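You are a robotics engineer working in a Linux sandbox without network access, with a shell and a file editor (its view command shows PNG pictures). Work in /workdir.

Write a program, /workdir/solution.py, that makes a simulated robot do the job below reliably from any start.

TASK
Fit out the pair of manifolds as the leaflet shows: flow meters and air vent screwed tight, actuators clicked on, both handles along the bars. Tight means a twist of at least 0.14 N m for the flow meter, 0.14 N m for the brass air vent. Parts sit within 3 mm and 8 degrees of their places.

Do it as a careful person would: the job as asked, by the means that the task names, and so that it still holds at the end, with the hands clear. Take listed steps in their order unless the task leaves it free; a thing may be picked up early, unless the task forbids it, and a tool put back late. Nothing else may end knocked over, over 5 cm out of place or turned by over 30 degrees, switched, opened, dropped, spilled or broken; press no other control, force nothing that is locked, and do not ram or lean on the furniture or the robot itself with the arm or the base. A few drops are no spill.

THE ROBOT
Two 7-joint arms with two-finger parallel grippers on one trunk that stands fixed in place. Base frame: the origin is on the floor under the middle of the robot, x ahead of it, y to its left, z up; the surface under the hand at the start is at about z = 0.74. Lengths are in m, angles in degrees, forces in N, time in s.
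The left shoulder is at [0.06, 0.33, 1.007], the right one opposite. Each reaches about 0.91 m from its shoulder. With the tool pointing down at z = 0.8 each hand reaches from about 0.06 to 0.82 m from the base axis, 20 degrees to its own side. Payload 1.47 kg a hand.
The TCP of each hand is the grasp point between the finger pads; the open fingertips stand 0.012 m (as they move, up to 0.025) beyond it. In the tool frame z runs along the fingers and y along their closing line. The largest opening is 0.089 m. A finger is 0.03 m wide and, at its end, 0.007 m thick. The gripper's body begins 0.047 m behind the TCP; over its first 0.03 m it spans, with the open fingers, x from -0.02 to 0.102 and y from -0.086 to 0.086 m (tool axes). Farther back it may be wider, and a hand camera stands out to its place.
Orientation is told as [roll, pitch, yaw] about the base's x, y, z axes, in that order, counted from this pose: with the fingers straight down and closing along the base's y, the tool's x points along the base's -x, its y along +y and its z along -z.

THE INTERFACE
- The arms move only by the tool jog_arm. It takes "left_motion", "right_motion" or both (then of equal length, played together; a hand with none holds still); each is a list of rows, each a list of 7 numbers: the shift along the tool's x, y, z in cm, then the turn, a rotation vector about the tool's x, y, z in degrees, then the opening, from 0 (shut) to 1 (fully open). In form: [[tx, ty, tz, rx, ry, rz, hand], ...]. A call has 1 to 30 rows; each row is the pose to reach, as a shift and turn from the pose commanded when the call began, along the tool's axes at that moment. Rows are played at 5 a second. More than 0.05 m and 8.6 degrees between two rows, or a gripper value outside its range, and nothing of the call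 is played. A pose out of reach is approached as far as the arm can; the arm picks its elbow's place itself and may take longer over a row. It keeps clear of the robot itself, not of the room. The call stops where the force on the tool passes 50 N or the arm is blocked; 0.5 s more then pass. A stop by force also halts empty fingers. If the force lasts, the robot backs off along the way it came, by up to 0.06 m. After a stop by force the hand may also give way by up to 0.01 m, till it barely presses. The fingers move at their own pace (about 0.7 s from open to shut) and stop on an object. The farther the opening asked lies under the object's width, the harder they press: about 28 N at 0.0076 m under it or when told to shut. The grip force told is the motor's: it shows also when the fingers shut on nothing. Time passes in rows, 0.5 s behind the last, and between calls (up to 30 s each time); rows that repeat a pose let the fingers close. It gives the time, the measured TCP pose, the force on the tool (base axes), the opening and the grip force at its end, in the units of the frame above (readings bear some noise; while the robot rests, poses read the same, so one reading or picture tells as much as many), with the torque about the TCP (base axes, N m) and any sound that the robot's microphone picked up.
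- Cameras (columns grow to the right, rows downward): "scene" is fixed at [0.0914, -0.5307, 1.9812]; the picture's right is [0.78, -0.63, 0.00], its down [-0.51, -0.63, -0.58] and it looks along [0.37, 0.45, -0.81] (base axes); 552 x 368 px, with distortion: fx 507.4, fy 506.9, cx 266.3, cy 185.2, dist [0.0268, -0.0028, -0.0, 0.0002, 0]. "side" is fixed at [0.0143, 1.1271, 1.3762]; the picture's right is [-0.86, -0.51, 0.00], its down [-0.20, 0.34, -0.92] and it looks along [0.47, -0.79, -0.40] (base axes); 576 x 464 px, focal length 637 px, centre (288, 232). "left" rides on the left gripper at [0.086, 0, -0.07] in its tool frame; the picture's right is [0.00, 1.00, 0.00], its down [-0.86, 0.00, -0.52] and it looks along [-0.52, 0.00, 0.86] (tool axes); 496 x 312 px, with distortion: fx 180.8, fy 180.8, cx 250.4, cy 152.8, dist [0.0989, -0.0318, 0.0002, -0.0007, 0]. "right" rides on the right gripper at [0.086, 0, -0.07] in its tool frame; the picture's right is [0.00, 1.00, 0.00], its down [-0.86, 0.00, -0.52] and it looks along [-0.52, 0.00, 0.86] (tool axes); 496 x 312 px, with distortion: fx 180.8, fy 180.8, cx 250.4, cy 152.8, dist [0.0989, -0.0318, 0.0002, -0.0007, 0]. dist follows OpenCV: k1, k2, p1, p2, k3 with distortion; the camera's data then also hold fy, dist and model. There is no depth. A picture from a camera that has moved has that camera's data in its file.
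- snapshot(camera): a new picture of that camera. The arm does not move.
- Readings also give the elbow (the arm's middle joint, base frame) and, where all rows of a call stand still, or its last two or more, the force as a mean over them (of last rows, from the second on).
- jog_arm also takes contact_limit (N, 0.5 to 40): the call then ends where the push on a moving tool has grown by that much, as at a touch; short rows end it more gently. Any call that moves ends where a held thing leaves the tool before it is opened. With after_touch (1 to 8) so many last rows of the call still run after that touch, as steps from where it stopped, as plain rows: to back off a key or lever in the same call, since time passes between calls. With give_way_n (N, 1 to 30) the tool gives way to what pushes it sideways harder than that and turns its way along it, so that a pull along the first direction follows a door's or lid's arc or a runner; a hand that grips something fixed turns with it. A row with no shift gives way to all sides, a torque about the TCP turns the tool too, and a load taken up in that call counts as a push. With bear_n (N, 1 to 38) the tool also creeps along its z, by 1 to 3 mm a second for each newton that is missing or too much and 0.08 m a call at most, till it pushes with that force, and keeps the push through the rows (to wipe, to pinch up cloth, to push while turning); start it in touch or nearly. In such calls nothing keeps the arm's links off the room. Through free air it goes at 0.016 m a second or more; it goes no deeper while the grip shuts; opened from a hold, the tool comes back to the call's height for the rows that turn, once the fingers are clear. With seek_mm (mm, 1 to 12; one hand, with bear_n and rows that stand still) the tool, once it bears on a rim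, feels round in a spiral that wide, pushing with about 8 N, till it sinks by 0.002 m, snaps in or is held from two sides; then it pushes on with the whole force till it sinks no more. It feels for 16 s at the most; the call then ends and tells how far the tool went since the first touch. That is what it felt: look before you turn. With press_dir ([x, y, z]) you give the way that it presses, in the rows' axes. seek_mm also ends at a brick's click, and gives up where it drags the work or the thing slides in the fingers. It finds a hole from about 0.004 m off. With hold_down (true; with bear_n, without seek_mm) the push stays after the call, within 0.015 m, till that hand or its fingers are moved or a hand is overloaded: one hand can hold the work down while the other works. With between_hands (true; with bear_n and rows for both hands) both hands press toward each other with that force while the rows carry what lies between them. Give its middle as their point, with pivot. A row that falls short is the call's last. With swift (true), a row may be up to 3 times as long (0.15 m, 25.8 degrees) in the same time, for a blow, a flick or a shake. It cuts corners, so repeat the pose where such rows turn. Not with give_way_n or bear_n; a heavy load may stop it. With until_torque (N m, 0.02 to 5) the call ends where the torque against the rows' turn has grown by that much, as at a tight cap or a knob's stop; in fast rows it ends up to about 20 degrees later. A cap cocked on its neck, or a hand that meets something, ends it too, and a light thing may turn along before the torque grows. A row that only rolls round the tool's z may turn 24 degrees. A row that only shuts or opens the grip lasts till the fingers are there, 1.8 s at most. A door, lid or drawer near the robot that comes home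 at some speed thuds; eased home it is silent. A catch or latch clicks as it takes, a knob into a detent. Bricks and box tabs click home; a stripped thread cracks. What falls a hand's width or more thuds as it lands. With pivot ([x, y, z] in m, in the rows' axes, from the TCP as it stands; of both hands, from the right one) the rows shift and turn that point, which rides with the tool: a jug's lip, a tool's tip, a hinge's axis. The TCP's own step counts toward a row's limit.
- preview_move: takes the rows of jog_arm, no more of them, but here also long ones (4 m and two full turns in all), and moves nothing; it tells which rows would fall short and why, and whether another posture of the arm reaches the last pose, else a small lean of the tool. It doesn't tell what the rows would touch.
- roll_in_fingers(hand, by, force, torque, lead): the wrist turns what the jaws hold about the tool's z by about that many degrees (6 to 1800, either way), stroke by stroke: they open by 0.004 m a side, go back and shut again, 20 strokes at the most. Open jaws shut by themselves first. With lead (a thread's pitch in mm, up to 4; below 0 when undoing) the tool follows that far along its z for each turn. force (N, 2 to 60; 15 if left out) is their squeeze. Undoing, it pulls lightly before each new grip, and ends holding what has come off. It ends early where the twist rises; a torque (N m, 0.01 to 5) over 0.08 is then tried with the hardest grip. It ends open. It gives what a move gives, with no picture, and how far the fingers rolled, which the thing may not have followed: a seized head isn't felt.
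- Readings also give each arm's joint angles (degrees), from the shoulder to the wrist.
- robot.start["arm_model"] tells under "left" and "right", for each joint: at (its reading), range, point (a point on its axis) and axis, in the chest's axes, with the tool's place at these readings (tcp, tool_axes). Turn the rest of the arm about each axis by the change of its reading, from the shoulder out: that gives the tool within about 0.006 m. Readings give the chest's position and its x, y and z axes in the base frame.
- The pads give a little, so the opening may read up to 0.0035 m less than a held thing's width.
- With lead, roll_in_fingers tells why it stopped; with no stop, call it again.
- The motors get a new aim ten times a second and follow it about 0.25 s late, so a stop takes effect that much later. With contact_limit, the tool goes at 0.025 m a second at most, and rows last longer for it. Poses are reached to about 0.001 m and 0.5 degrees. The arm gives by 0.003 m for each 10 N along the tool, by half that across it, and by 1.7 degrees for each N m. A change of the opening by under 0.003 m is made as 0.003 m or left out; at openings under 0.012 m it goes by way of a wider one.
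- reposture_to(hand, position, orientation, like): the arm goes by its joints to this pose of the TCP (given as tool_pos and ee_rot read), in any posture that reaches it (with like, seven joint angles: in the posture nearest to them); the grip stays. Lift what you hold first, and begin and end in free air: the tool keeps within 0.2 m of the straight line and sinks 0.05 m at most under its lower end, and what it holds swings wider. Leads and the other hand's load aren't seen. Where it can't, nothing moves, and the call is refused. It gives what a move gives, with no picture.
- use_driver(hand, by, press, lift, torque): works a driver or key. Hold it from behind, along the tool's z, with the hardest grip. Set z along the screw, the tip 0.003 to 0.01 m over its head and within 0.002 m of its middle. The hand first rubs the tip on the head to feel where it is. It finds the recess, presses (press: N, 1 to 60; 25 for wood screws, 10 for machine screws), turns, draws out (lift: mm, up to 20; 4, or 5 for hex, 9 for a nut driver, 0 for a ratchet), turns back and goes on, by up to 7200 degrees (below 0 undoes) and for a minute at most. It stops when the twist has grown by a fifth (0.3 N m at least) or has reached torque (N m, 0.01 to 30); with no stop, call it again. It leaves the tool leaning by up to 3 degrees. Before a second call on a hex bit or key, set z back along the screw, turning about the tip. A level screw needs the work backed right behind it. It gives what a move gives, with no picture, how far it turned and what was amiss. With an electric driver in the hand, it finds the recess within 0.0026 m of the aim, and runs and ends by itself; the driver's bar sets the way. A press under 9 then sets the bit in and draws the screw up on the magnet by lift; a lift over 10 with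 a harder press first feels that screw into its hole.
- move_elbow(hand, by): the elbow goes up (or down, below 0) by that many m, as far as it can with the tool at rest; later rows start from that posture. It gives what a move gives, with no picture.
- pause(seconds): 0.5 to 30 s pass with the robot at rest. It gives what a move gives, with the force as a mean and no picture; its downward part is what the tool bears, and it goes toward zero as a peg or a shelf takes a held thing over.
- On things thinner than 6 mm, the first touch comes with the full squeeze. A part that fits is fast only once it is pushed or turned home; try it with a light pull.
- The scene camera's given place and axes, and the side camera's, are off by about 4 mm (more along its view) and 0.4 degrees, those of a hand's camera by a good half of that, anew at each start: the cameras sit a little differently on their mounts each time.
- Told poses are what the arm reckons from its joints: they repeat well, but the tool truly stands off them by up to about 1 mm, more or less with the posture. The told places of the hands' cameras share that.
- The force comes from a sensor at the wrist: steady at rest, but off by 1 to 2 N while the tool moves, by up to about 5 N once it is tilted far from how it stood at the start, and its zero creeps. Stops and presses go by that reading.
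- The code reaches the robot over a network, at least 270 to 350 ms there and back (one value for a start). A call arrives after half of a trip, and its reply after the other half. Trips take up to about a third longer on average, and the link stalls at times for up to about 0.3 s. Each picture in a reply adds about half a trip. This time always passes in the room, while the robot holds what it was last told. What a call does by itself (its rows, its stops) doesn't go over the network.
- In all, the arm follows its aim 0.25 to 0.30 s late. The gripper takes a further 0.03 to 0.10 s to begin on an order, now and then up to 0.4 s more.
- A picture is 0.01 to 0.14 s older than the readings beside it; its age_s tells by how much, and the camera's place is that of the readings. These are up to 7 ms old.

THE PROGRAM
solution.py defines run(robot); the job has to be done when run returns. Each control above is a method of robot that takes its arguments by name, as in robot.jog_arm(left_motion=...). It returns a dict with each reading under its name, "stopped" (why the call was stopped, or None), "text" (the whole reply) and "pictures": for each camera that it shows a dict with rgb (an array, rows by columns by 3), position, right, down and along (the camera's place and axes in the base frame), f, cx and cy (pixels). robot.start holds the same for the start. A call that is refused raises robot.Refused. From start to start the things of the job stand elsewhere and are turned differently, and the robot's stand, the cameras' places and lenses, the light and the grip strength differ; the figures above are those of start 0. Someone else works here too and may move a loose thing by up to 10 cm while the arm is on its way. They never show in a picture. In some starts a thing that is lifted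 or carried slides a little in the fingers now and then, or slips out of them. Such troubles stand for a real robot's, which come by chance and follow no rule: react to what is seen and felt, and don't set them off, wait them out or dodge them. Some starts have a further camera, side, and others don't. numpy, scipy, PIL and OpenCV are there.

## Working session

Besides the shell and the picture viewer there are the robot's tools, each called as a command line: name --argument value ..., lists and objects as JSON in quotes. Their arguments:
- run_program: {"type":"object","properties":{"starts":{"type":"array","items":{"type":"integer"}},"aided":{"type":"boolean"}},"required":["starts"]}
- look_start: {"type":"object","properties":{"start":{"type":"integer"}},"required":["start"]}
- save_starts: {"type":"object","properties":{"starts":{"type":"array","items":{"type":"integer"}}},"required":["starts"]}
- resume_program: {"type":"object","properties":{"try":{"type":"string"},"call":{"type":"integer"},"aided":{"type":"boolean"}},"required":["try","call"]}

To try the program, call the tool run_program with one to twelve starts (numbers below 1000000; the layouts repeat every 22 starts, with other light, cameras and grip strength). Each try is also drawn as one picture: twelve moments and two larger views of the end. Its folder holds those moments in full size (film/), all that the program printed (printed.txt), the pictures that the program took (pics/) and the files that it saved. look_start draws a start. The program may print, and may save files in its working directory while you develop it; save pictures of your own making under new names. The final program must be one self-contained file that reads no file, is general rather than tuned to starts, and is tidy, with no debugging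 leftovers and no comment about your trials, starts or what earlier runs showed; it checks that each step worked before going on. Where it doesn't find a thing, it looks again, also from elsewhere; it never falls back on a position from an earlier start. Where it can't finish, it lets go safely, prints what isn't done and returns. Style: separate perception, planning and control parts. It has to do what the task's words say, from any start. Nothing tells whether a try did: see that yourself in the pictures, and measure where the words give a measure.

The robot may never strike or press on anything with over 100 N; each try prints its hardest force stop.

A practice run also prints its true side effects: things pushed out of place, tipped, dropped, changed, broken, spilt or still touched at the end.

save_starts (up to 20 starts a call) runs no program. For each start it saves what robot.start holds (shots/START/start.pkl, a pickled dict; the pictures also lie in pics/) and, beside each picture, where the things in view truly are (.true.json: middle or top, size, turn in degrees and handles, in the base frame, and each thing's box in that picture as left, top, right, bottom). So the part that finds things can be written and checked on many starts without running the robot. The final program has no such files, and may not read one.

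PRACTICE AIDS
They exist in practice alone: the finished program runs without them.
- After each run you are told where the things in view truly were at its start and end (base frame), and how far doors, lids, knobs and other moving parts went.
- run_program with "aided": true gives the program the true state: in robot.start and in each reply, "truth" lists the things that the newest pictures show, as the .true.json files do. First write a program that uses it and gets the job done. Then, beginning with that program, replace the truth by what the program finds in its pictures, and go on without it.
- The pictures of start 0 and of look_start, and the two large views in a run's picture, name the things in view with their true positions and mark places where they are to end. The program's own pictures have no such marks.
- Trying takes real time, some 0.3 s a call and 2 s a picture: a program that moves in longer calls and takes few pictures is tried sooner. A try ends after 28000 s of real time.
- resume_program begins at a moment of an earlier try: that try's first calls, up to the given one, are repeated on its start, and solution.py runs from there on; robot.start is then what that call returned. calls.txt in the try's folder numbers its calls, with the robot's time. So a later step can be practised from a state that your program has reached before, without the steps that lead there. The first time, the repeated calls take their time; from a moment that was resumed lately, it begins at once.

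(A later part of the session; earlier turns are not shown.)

```bash
cd /workdir; cat dev/src/40_reach.py dev/src/45_plan.py; cat dev/lib.py; cat /tmp/p1.py
```

```text
# ======================================================================
# Planning
# ======================================================================

ROW_SHIFT, ROW_TURN = 40 * MM, 8.3
STRETCH = (0.25, 0.628)
TWIST_RANGE, TWIST_BIAS = 169, 19


def attitude(heading, lean):
    """Tool axes with the camera on the side of the heading and the fingers leaning that way."""
    return turn("z", heading) @ turn("y", -lean) @ np.diag([1.0, -1.0, -1.0])


def swing_and_heading(axes):
    """Split tool axes into the rotation vector that tilts an upright tool and that tool's heading."""
    x, y, z = axes[:, 2]
    out = np.hypot(x, y)
    swing = np.array([y, -x, 0]) / max(out, 1e-9) * np.degrees(np.arctan2(out, -z))
    return swing, bearing(turn_about(-swing) @ axes[:, 0])


class Reach:
    """Where one arm can put its tool. side is 1 for the left arm and -1 for the right one."""

    def __init__(self, shoulder):
        self.shoulder, self.side = shoulder, np.sign(shoulder[1])

    def azimuth(self, point):
        return bearing(point - self.shoulder)

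    def twist(self, point, heading):
        """How far the wrist is wound. It goes farther toward the other arm, where the elbow swings out to help."""
        return wrap(heading - self.azimuth(point) + self.side * TWIST_BIAS) - self.side * TWIST_BIAS

    def stretch(self, tool):
        """The distance from the shoulder to the wrist."""
        pointing = tool.axes[:, 2]
        flange = tool.at - 0.247 * pointing - self.shoulder
        across = flange - (flange @ pointing) * pointing
        return np.linalg.norm(flange - 0.076 * across / np.linalg.norm(across))

    def strain(self, tool, slack=0.0):
        """A cost that grows toward the limits of the joints and is infinite beyond them."""
        stretch = self.stretch(tool) - slack
        if not STRETCH[0] < stretch < STRETCH[1]:
            return np.inf
        swing, heading = swing_and_heading(tool.axes)
        twist = self.twist(tool.at, heading)
        if abs(twist + self.side * TWIST_BIAS) > TWIST_RANGE - np.linalg.norm(swing) / 2 + slack / MM:
            return np.inf
        return (twist / 150) ** 2 + ramp(stretch, 0.59, STRETCH[1]) ** 2

    def inward(self, tool, distance):
        """A pose drawn level toward the shoulder."""
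        return tool.moved(-distance * turn("z", self.azimuth(tool.at))[:, 0])

    def within(self, tool):
        """A pose, drawn in as far as it takes to reach it."""
        return self.inward(tool, 1.2 * max(0.0, self.stretch(tool) - STRETCH[1] + 5 * MM))

    def glide(self, start, goal, step=ROW_SHIFT):
        """Poses in a straight line, a row apart, along which the wrist does not wind up."""
        ends = []
        for tool in (start, goal):
            swing, heading = swing_and_heading(tool.axes)
            ends.append(np.r_[tool.at, swing, self.azimuth(tool.at) + self.twist(tool.at, heading)])
        change = ends[1] - ends[0]
        count = max(np.linalg.norm(change[:3]) / step, (np.linalg.norm(change[3:6]) + abs(change[6])) / ROW_TURN, 1)
        return [Pose(values[:3], turn_about(values[3:6]) @ attitude(values[6], 0))
                for values in np.linspace(*ends, int(np.ceil(count)) + 1)[1:]]


@lru_cache(maxsize=32)
def hand_cloud(opening):
    """Points that cover the hand, in the tool frame."""
    return np.vstack([Body([solid], ORIGIN).surface(6 * MM if solid.colour == "dark" else 9 * MM)
                      for solid in (*finger_solids(opening), PALM, *WRIST)])


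class Room:
    """The distance to the nearest body, kept on a grid for quick tests of clearance."""
    STEP, FAR = 4 * MM, 24 * MM
    LOW, HIGH = np.array([0.28, -0.72, TABLE_Z]), np.array([1.08, 0.82, 1.18])

    def __init__(self, bodies, base=None):
        shape = ((self.HIGH - self.LOW) / self.STEP).astype(int)
        self.grid = base.grid.copy() if base else np.full(shape, self.FAR, np.float32)
        for piece in (piece for body in bodies for piece in body.pieces()):
            corners = piece.corners()
            low, high = (np.clip((limit - self.LOW) / self.STEP + 1, 0, shape).astype(int)
                         for limit in (corners.min(0) - self.FAR, corners.max(0) + self.FAR))
            window = tuple(slice(a, b) for a, b in zip(low, high))
            nodes = np.moveaxis(np.mgrid[window], 0, -1) * self.STEP + self.LOW
            self.grid[window] = np.minimum(self.grid[window], piece.distance(nodes))

    def clearance(self, cloud, tool, floor=TABLE_Z + 1.5 * MM):
        """The least gap between the bodies and a cloud at a pose; nil if it reaches below the floor."""
        points = tool.apply(cloud)
        if points[:, 2].min() < floor:
            return 0.0
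        return map_coordinates(self.grid, ((points - self.LOW) / self.STEP).T, order=1, mode="nearest").min()


PLAY = 9 * MM
TIGHT, ROOMY, TRAVEL_GAP = 2 * MM, 10 * MM, 15 * MM
OVER_PARTS = TABLE_Z + 0.09
HOVER = 25 * MM
LEANS = (10, 20, 30, 40, 50, 60, 70)
TURN_STEP = 15
FIRST_TURN = 45


class Mishap(Exception):
    """A step cannot be done, or did not go as planned."""


@dataclass(frozen=True)
class Grip:
    """A way to take a part.

    lean and spin are the tool's lean and heading in the part's frame, rise is
    how far up its band the pads begin and shift how far ahead they stand.
    """
    kind: Kind
    lean: float
    shift: float
    rise: float
    spin: float

    @cached_property
    def tool(self):
        """The tool's pose in the part's frame."""
        axes, lean, way = attitude(self.spin, self.lean), np.radians(abs(self.lean)), np.copysign(1, self.lean)
        inset = (np.interp(abs(self.lean), (0, 25), (15.5, 8)) * np.cos(lean) - 7 * np.sin(lean)) * MM
        corner = turn("z", self.spin) @ [self.shift - way * inset, 0, self.kind.band[0] + self.rise]
        return Pose(corner - axes @ [-way * 15.5 * MM, 0, tip_reach(self.kind.width)], axes)

    @property
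    def cost(self):
        return abs(self.lean) / 20 + (self.lean < 0) / 2 + (self.rise + abs(self.shift)) / (8 * MM)


@lru_cache(maxsize=None)
def grips(kind):
    stances = [*product(LEANS, [0]), *product((-10, -7.5, -5, -2.5, 0), (0, 4 * MM, 8 * MM))]
    rises = [rise for rise in np.array([2.5, 7, 13, 20]) * MM if rise < np.ptp(kind.band) - 7 * MM]
    spins = range(0, 360, 180 if kind.period == 180 else TURN_STEP)
    return [Grip(kind, *stance, *more) for stance in stances for more in product(rises, spins)]


@dataclass(frozen=True)
class Fetch:
    """Which hand takes which part and how. The last back metres of its way run along the fingers."""
    hand: str
    part: Part
    grip: Grip
    back: float

    def way(self):
        """The tool's poses from the grip to where the fingertips are over all loose parts."""
        tool = self.part.pose @ self.grip.tool
        drawn = tool.moved(-self.back * tool.axes[:, 2])
        lowest = drawn.apply(hand_cloud(self.grip.kind.width))[:, 2].min()
        level = max(OVER_PARTS, self.part.body.corners()[:, 2].max() + 15 * MM) + 3 * MM
        return [tool, *[drawn] * bool(self.back), drawn.raised(level - lowest)]


def cheapest(options, *costs):
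    """The option with the least sum of the costs, and that sum. Later costs are reckoned only where they matter."""
    best, least = None, np.inf
    for total, option in sorted(((costs[0](option), option) for option in options), key=lambda pair: pair[0]):
        for cost in costs[1:]:
            if total < least:
                total += cost(option)
        if total < least:
            best, least = option, total
    return best, least


def crowding(room, opening, way):
    """A cost that grows as a hand passes closer to things on a way that only shifts it; infinite if too close."""
    gap = ROOMY
    for start, end in zip(way, way[1:]):
        for shift in np.linspace(0, end.at - start.at, 2 + int(np.linalg.norm(end.at - start.at) / (14 * MM))):
            gap = min(gap, room.clearance(hand_cloud(opening), start.moved(shift)))
            if gap < TIGHT:
                return np.inf
    return 5 * ((ROOMY - gap) / (ROOMY - TIGHT)) ** 2


class Planner:
    """Chooses hands, grips and ways that the arms can reach and that keep clear of the scene."""

    def __init__(self, scene, reaches):
        self.scene, self.reaches = scene, reaches
        self.fixed = Room(scene.furniture()[:2])

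    def room(self, without=None):
        return Room(self.scene.bodies(without)[2:], self.fixed)

    def column(self, hand, room, opening, tool, height):
        """The cost of bringing a hand straight down to a pose from a height above it."""
        way = [tool, tool.raised(height)]
        strain = max(map(self.reaches[hand].strain, way))
        return strain if np.isinf(strain) else strain + crowding(room, opening, way)

    def seating(self, hand, slot, held, room):
        """The best turn of a held part in its slot, and its cost."""
        kind, height = slot.kind, slot.top - slot.rest + HOVER
        rest = (self.scene.manifold @ slot.place).raised(slot.rest)

        @lru_cache(maxsize=None)
        def cost(angle):
            tool = rest @ Pose.upright(0, 0, 0, angle) @ held.inverse()
            return self.column(hand, room, kind.width + PLAY, tool, height)

        first_turn = range(0, FIRST_TURN + 1, TURN_STEP) if slot.fastening == "thread" else (0,)
        return cheapest(range(0, 360, int(kind.period) or TURN_STEP),
                        lambda angle: max(cost((angle - back) % 360) for back in first_turn))

    def fetch(self, slot, parts):
        """The best way to take one of some parts so that it can go straight into a slot."""
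        slot_room = self.room(slot.base and slot.base.part)
        rooms = lru_cache(maxsize=None)(self.room)

        @lru_cache(maxsize=None)
        def seating_cost(hand, grip):
            return self.seating(hand, slot, grip.tool.inverse(), slot_room)[1]

        options = [Fetch(hand, part, grip, back) for hand, part, grip in product(self.reaches, parts, grips(slot.kind))
                   for back in (0, 45 * MM)[:1 + (grip.lean > 0)]]
        best, _ = cheapest(
            options,
            lambda f: f.grip.cost + bool(f.back) / 2,
            lambda f: self.reaches[f.hand].strain(f.part.pose @ f.grip.tool),
            lambda f: seating_cost(f.hand, f.grip if slot.kind.period else replace(f.grip, spin=0)),
            lambda f: self.reaches[f.hand].strain(f.way()[-1]) / 10,
            lambda f: crowding(rooms(f.part), slot.kind.width + PLAY, f.way()))
        if best is None:
            raise Mishap(f"there is no way to take the {slot.kind.name}")
        return best

    def stance(self, slot, busy):
        """The hand, the tool's pose and the clockwise sweep with which to screw a part in."""
        room, rest = self.room(slot.part), (self.scene.manifold @ slot.place).raised(slot.rest)

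        @lru_cache(maxsize=None)
        def cost(hand, grip):
            return self.column(hand, room, slot.kind.width + PLAY, rest @ grip.tool, 0.06)

        def sweep_cost(option):
            hand, grip, sweep = option
            return max(cost(hand, replace(grip, spin=(grip.spin - back) % 360)) for back in range(0, sweep + 1, TURN_STEP))

        options = product(self.reaches, grips(slot.kind), (45, 60, 75, 90, 105))
        best, _ = cheapest(options, lambda o: (o[0] != busy) + o[1].cost + 400 / o[2], sweep_cost)
        if best is None:
            raise Mishap(f"there is no room to turn the {slot.name}")
        return best[0], rest @ best[1].tool, best[2]

    def pressing(self, part, busy):
        """The hand and the tool's pose with which the shut fingertips rest on a part's top."""
        room = self.room(part)
        top = np.array([*part.pose.at[:2], part.body.corners()[:, 2].max()])

        def tool(heading, lean):
            axes = attitude(heading, lean)
            return Pose(top - axes @ [-15.5 * MM * (lean > 0), 0, tip_reach(0)], axes)

        best, _ = cheapest(product(self.reaches, range(0, 360, TURN_STEP), (0, 10, 20, 30)),
                           lambda o: (o[0] != busy) + o[2] / 8,
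                           lambda o: self.column(o[0], room, 0.0, tool(*o[1:]), HOVER))
        if best is None:
            raise Mishap(f"there is no room to press on the {part.kind.name}")
        return best[0], tool(*best[1:])

    def viewpoint(self, hand, target, aside, lean, distance):
        """A free pose from which a hand's camera sees a target, with its heading turned aside from the arm's."""
        reach, room = self.reaches[hand], self.room()
        axes = attitude(reach.azimuth(target) + aside, lean)
        tool = reach.within(Pose(target - axes @ CAMERA.apply([0, 0, distance]), axes))
        for back in np.arange(0, 0.3, 0.02):
            pose = reach.inward(tool, back).raised(back / 3)
            if reach.strain(pose) < np.inf and room.clearance(hand_cloud(OPEN), pose, OVER_PARTS) > TRAVEL_GAP + 4 * MM:
                return pose
        raise Mishap("there is no room to look from")

    def route(self, hand, start, goal, cloud):
        """Corners of a free way between two poses: straight up, across and straight down."""
        reach, room = self.reaches[hand], self.room()

        def free(a, b, gap, floor):
            return all(reach.strain(pose, 4 * MM) < np.inf and room.clearance(cloud, pose, floor) > gap
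                       for pose in reach.glide(a, b, 15 * MM))

        for level, detour in product(np.arange(0.85, 1.12, 0.03), (0.0, 0.08, 0.16)):
            out, over = (reach.within(end.raised(level - end.at[2])) if end.at[2] < level - MM else end
                         for end in (start, goal))
            middle = reach.glide(out, over, 5 * MM)
            across = [out, *[reach.within(reach.inward(middle[len(middle) // 2], detour))] * bool(detour), over]
            if (all(free(a, b, TRAVEL_GAP, OVER_PARTS) for a, b in zip([out, *across], across))
                    and all(free(end, above, 0.5 * MM, TABLE_Z) for end, above in ((start, out), (goal, over)))):
                return [corner for corner in across if corner is not start and corner is not goal] + [goal]
        raise Mishap("there is no free way")
import sys,pickle,glob,time,os
exec(''.join(open(f).read() for f in sorted(glob.glob('/workdir/dev/src/*.py'))))
def tool_of(r,h): return Pose(np.array(r[h+'_tool_pos']),Rotation.from_euler('xyz',r[h+'_ee_rot'],degrees=True).as_matrix()@TOOL_DOWN)
def survey(start):
    data,o=pickle.load(open(glob.glob(f'/workdir/runs/01[23]_start{start}/survey.pkl')[0],'rb'))
    C={'left':Calibration(),'right':Calibration()}
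    V={'left':[],'right':[]}; truth={}
    for h,p,r in data:
        V[h].append(View(p,0.0887,C[h]))
        for t in r['truth']: truth[(t['name'],tuple(t['centre']))]=t
    for h in V: C[h].table=table_colour(V[h][:1])
    f=f'/tmp/cal{start}.pkl'; M=None
    if os.path.exists(f):
        at,ax,C['left'].mount,C['right'].mount=pickle.load(open(f,'rb')); M=Pose(at,ax)
    return V,list(truth.values()),M
def draw(v,bodies,sc=3,all_edges=False,col=(0,255,0)):
    im=cv2.resize((255*(v.image/255)**0.75).astype(np.uint8)[...,::-1],None,fx=sc,fy=sc,interpolation=cv2.INTER_CUBIC)
    for b in bodies:
        if all_edges:
            import copy
            S=[copy.copy(s) for s in b.solids]
            for s in S: s.edges='tsb' if isinstance(s,Tube) else 'a'
            b=Body(S,b.pose)
        p,_=b.outline(v.eye,max(0.001,2*v.pixel_size(b.pose.at))); p=b.pose.apply(p); p=p[v.inside(v.project(p))]
        for q in (v.project(p)+0.5)*sc-0.5: cv2.circle(im,(int(round(q[0])),int(round(q[1]))),1,col,-1)
    return im
KN=lambda:{'red lock ring':RING,'flow meter':FLOW_METER,'valve actuator':ACTUATOR,'red thermometer':RED_THERMOMETER,'blue thermometer':BLUE_THERMOMETER,'red butterfly handle':RED_HANDLE,'blue butterfly handle':BLUE_HANDLE}
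def true_parts(T):
    K=KN()
    P=[(K[t['name']],Pose.upright(*t['centre'][:2],t['foot_top_z'][0],t['yaw'])) for t in T if t['name'] in K]
    b=np.array([t['centre'] for t in T if t['name']=='blue thermometer'][0]); r=np.array([t['centre'] for t in T if t['name']=='red thermometer'][0])
    fm=np.mean([t['centre'] for t in T if t['name']=='flow meter'],0)
    RP=Pose.upright(*((b+r)/2)[:2],TABLE_Z,bearing((b+r)/2-fm))
    P.append((VENT,RP@Pose.upright(0.07,0,0.0105)))
    return P,RP@Pose.upright(-0.035,0,0)
def crop(v,point,half,bodies=(),size=300,all_edges=False):
    c=v.project(point); r=half/v.pixel_size(point); sc=size/(2*r)
    A=np.array([[sc,0,size/2-sc*c[0]],[0,sc,size/2-sc*c[1]]])
    im=cv2.warpAffine((255*(v.image/255)**0.75).astype(np.uint8)[...,::-1],A,(size,size),flags=cv2.INTER_CUBIC)
    import copy
    for b in bodies:
        if all_edges:
            S=[copy.copy(s) for s in b.solids]
            for s in S: s.edges=('tsbi' if s.bore else 'tsb') if isinstance(s,Tube) else 'a'
            b=Body(S,b.pose)
        p,_=b.outline(v.eye,0.002); p=b.pose.apply(p)
        for q in v.project(p)*sc+A[:,2]: cv2.circle(im,(int(round(q[0])),int(round(q[1]))),1,(0,255,0),-1)
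    return im
def sheet(ims,cols,name='v/a.png'):
    ims=list(ims)
    while len(ims)%cols: ims.append(np.zeros_like(ims[0]))
    cv2.imwrite(name,np.vstack([np.hstack(ims[i:i+cols]) for i in range(0,len(ims),cols)]))
exec(open('/workdir/dev/lib.py').read())
RE={'left':Reach(np.array([0.06,0.33,1.007])),'right':Reach(np.array([0.06,-0.33,1.007]))}
PARK={h:Pose(np.array([0.42,0.42*s,1.03]),attitude(0,0)) for h,s in (('left',1),('right',-1))}
for s in eval(sys.argv[1]):
    V,T,M=survey(s); P,R=true_parts(T); t=time.time()
    S=Scene(M); S.rack=R; S.loose=[Part(k,p if k.period!=360 else p@Pose.upright(0,0,0,90)) if k.period else Part(k,Pose(p.at,M.axes)) for k,p in P]
    PL=Planner(S,RE); out=[]; at=dict(PARK); nr=0
    def go(h,goal,cloud):
        global nr
        try: r=PL.route(h,at[h],goal,cloud); nr=max(nr,len(r))
        except Mishap as e: out.append('ROUTE!')
        at[h]=goal
    for sl in leaflet():
        if sl.base: sl.base.part=[p for p in S.fitted if p.kind is FLOW_METER and np.linalg.norm(p.pose.at-(M@sl.base.place).at)<0.02][0]
        try:
            f=PL.fetch(sl,[p for p in S.loose if p.kind is sl.kind])
        except Mishap as e: out.append(f'FAIL {sl.name}'); continue
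        w=sl.kind.width
        c1=crowding(PL.room(f.part),w+PLAY,f.way())
        go(f.hand,f.way()[-1],hand_cloud(w+PLAY))
        held=f.grip.tool.inverse(); S.loose.remove(f.part)
        a,c=PL.seating(f.hand,sl,held,PL.room(sl.base and sl.base.part))
        tool=M@sl.place@Pose.upright(0,0,0,a)@f.grip.tool
        go(f.hand,tool.raised(sl.top+HOVER),np.vstack([hand_cloud(w),held.apply(sl.kind.points)]))
        at[f.hand]=tool.raised(0.05)
        f.part.pose=M@sl.place; sl.part=f.part; S.fitted.append(f.part)
        o=f'{sl.name[0]}{sl.name[-1]}:{f.hand[0]}{f.grip.lean}'+(f'+{f.grip.rise*1000:.0f}' if f.grip.rise>0.003 else '')+'b'*bool(f.back)+(f's{f.grip.shift*1000:.0f}' if f.grip.shift else '')+(f'(gap{10-8*(c1/5)**.5:.1f})' if c1>1.2 else '')+(f'(s{c:.1f})' if c>2 else '')
        if sl.fastening=='thread':
            h,tl,sw=PL.stance(sl,f.hand); o+=f'/{h[0]}{180-tl.tilt:.0f}x{sw}'
            go(h,tl.raised(0.06),hand_cloud(w+PLAY))
        if sl.fastening=='click':
            h,tl=PL.pressing(f.part,f.hand); o+=f'/{h[0]}{180-tl.tilt:.0f}'
            go(h,tl.raised(HOVER),hand_cloud(0.0))
        out.append(o)
    print(s,'%.0fs'%(time.time()-t),nr,*out,flush=True)
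```

```bash
cd /workdir; cat dev/base.py; cat dev/x.py; ls runs; ls runs/012_start22 runs/012_start22/pics | head -80
```

```text
import numpy as np, cv2, pickle, time, os, json
from scipy.spatial.transform import Rotation as Rot
R0 = np.diag([-1.0, 1.0, -1.0])
def rot(roll=0, pitch=0, yaw=0):
    return Rot.from_euler('xyz', [roll, pitch, yaw], degrees=True).as_matrix() @ R0
class Rob:
    def __init__(s, robot):
        s.r = robot; s.last = dict(robot.start); s.grip = {h: min(1, s.last[h+'_opening']/0.0887) for h in ('left','right')}
        s.n = 0
    def pos(s, h): return np.array(s.last[h+'_tool_pos'])
    def R(s, h): return rot(*s.last[h+'_ee_rot'])
    def call(s, name, v=False, **kw):
        t=time.time()
        out = getattr(s.r, name)(**kw)
        s.last.update(out)
        if v or out.get('stopped'):
            print('>>', name, {k:(x if 'motion' not in k else (len(x),np.round(x[-1],3).tolist())) for k,x in kw.items()}, 'real %.1f'%(time.time()-t), list(out.get('pictures',{})))
            print('\n'.join('    '+l for l in out['text'].split('\n') if not l.startswith('chest') and 'elbow' not in l and (v==2 or not l.startswith('left_' if ('right_motion' in kw or kw.get('hand')=='right') else 'right_'))))
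        return out
    def rows(s, h, p, R, g=None, step=0.04, astep=7.0, hold=0):
        p0, Ra = s.pos(h), s.R(h)
        g = s.grip[h] if g is None else g
        d = Ra.T @ (np.array(p)-p0); rv = Rot.from_matrix(Ra.T @ R).as_rotvec(degrees=True)
        n = int(max(1, np.ceil(np.linalg.norm(d)/step), np.ceil(np.linalg.norm(rv)/astep)))
        rows = [[*(d*100*k/n), *(rv*k/n), g] for k in range(1, n+1)]
        return [[float(x) for x in r] for r in rows + [rows[-1]]*hold]
    def go(s, h, p=None, R=None, g=None, step=0.04, astep=7.0, hold=0, v=False, **kw):
        p = s.pos(h) if p is None else p
        R = s.R(h) if R is None else R
        while True:
            rows = s.rows(h, p, R, g, step, astep, hold)
            if g is not None: s.grip[h] = g
            out = s.call('jog_arm', v=v, **{h+'_motion': rows[:30]}, **kw)
            if len(rows) <= 30 or out['stopped']: return out
    def shot(s, cam, name):
        out = s.call('snapshot', camera=cam)
        pic = out['pictures'][cam]
        pickle.dump({'pic':pic, 'read':{k:v for k,v in s.last.items() if k not in('pictures',)}}, open(f'{name}.pkl','wb'))
        return pic
def leanR(az, lean, flip=True):
    """fingers lean away along azimuth az; camera on the far side when flip"""
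    return Rot.from_euler('z', az, degrees=True).as_matrix() @ Rot.from_euler('y', -lean, degrees=True).as_matrix() @ rot(0,0,180 if flip else 0)
def eul(R):
    return [float(x) for x in Rot.from_matrix(R @ R0.T).as_euler('xyz', degrees=True)]
def tipz(w): return 0.012 + np.sqrt(0.055**2-(w/2-0.0089)**2) - 0.04204
def home(b,h):
    b.call('reposture_to', hand=h, position=[0.42,0.42 if h=='left' else -0.42,1.03], orientation=[0,0,180], like=[0,0,0,105,0,75,0])
def things(robot,name): return [t for t in robot.start['truth'] if t['name']==name]
# ---- experiment helpers
def log(b,h,tag=''):
    L=b.last
    t=L.get('text','')
    extra=[l for l in t.split('\n') if not (l.startswith('left_') or l.startswith('right_') or l.startswith('chest') or l.startswith('time'))]
    print('%-14s n%d t%.0f'%(tag,b.n,L['time']),'p',np.round(np.array(L[h+'_tool_pos'])*1000,1),'r',L[h+'_ee_rot'],'F',L[h+'_ft_force'],'T',L[h+'_wrist_torque'],'o',L[h+'_opening'],'g',L[h+'_grasp_force'],'|',L.get('stopped'),'|',' '.join(e for e in extra if 'joints allow' not in e)[:260])
_c=Rob.call
def _call(s,name,v=False,**kw):
    out=getattr(s.r,name)(**kw); s.last.update(out); s.n+=1
    return out
Rob.call=_call
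def settle(b,h,p,R,n=2):
    for k in range(n):
        b.go(h,p,R)
def truth(b,name,near,cam='scene'):
    out=b.call('snapshot',camera=cam)
    ts=[t for t in out.get('truth',[]) if t['name']==name]
    if not ts: print('   truth: none'); return None
    t=min(ts,key=lambda t:np.linalg.norm(np.array(t['centre'][:2])-near[:2]))
    print('   truth',{k:t[k] for k in t if k not in('box','size')}); return t
def spin(b,h,deg,g=None,dz=0,step=8.0,**kw):
    R=b.R(h); ax=R.T@np.array([0,0,-1.0]); n=int(np.ceil(abs(deg)/step))
    if g is not None: b.grip[h]=g
    rows=[[float(x) for x in (*(ax*dz*100*k/n),*(ax*deg*k/n),b.grip[h])] for k in range(1,n+1)]
    return b.call('jog_arm',**{h+'_motion':rows},**kw)
def grip(b,h,w,n=1):
    b.grip[h]=min(1,w/0.0887)
    return b.call('jog_arm',**{h+'_motion':[[0,0,0,0,0,0,b.grip[h]]]*n})
def shift(b,h,d,n=1,hold=0,**kw):
    d=b.R(h).T@np.array(d)*100
    rows=[[float(x) for x in (*(d*k/n),0,0,0,b.grip[h])] for k in range(1,n+1)]
    return b.call('jog_arm',**{h+'_motion':rows+[rows[-1]]*hold},**kw)
M0=np.array([0.6548,0.0256,0.74])
def slog(b,h,tag=''):
    L=b.last; t=L.get('text','')
    extra=[l for l in t.split('\n') if not (l.startswith('left_') or l.startswith('right_') or l.startswith('chest') or l.startswith('time') or 'joints allow' in l)]
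    print('%-8s n%d'%(tag,b.n),np.round(np.array(L[h+'_tool_pos'])*1000,1),'F',L[h+'_ft_force'],'T',L[h+'_wrist_torque'],'o',L[h+'_opening'],' '.join(extra)[:200])
def pick(b,h,xy,zlow,w,az,lean,off=0.0):
    """lowest pad corner at zlow; returns tcp - (xy,0)"""
    R=leanR(az,lean); c,s=np.cos(np.radians(lean)),np.sin(np.radians(lean))
    fw=np.array([np.cos(np.radians(az)),np.sin(np.radians(az)),0])
    p=np.r_[xy,zlow+tipz(w)*c+0.015*s]-fw*off
    b.go(h,[*p[:2],0.93],R,g=(w+0.016)/0.0887); b.go(h,p+[0,0,0.04],R); settle(b,h,p+[0,0,0.04],R,1); b.go(h,p,R,step=0.01,contact_limit=8); slog(b,h,'at')
    grip(b,h,0); slog(b,h,'grip'); d=R.T@(b.pos(h)-np.r_[xy,0])
    shift(b,h,[0,0,0.04],n=3); b.go(h,[*p[:2],0.97],R); slog(b,h,'lift')
    return d
def probe(b,h,n,fmax=38,dz=0.001):
    for k in range(n):
        shift(b,h,[0,0,-dz]); slog(b,h,'step')
        if b.last[h+'_ft_force'][2]>fmax: break
003_start3
004_start3
005_start0
006_start0
007_start0
008_start0
009_start0
010_start0
011_start0
012_start22
012_start23
012_start24
012_start25
012_start26
012_start27
012_start28
012_start29
012_start30
012_start31
012_start32
013_start33
013_start34
013_start35
013_start36
013_start37
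013_start38
013_start39
013_start40
013_start41
013_start42
013_start43
014_start0
015_start0
runs/012_start22:
calls.txt
film
film.png
pics
printed.txt
solution.py
survey.pkl

runs/012_start22/pics:
000_left.json
000_left.png
000_right.json
000_right.png
000_scene.json
000_scene.png
000_side.json
000_side.png
005_right.json
005_right.png
008_right.json
008_right.png
010_right.json
010_right.png
013_right.json
013_right.png
015_right.json
015_right.png
018_right.json
018_right.png
022_left.json
022_left.png
024_left.json
024_left.png
027_left.json
027_left.png
029_left.json
029_left.png
032_left.json
032_left.png
034_left.json
034_left.png
037_left.json
037_left.png
039_left.json
039_left.png
042_scene.json
042_scene.png
```

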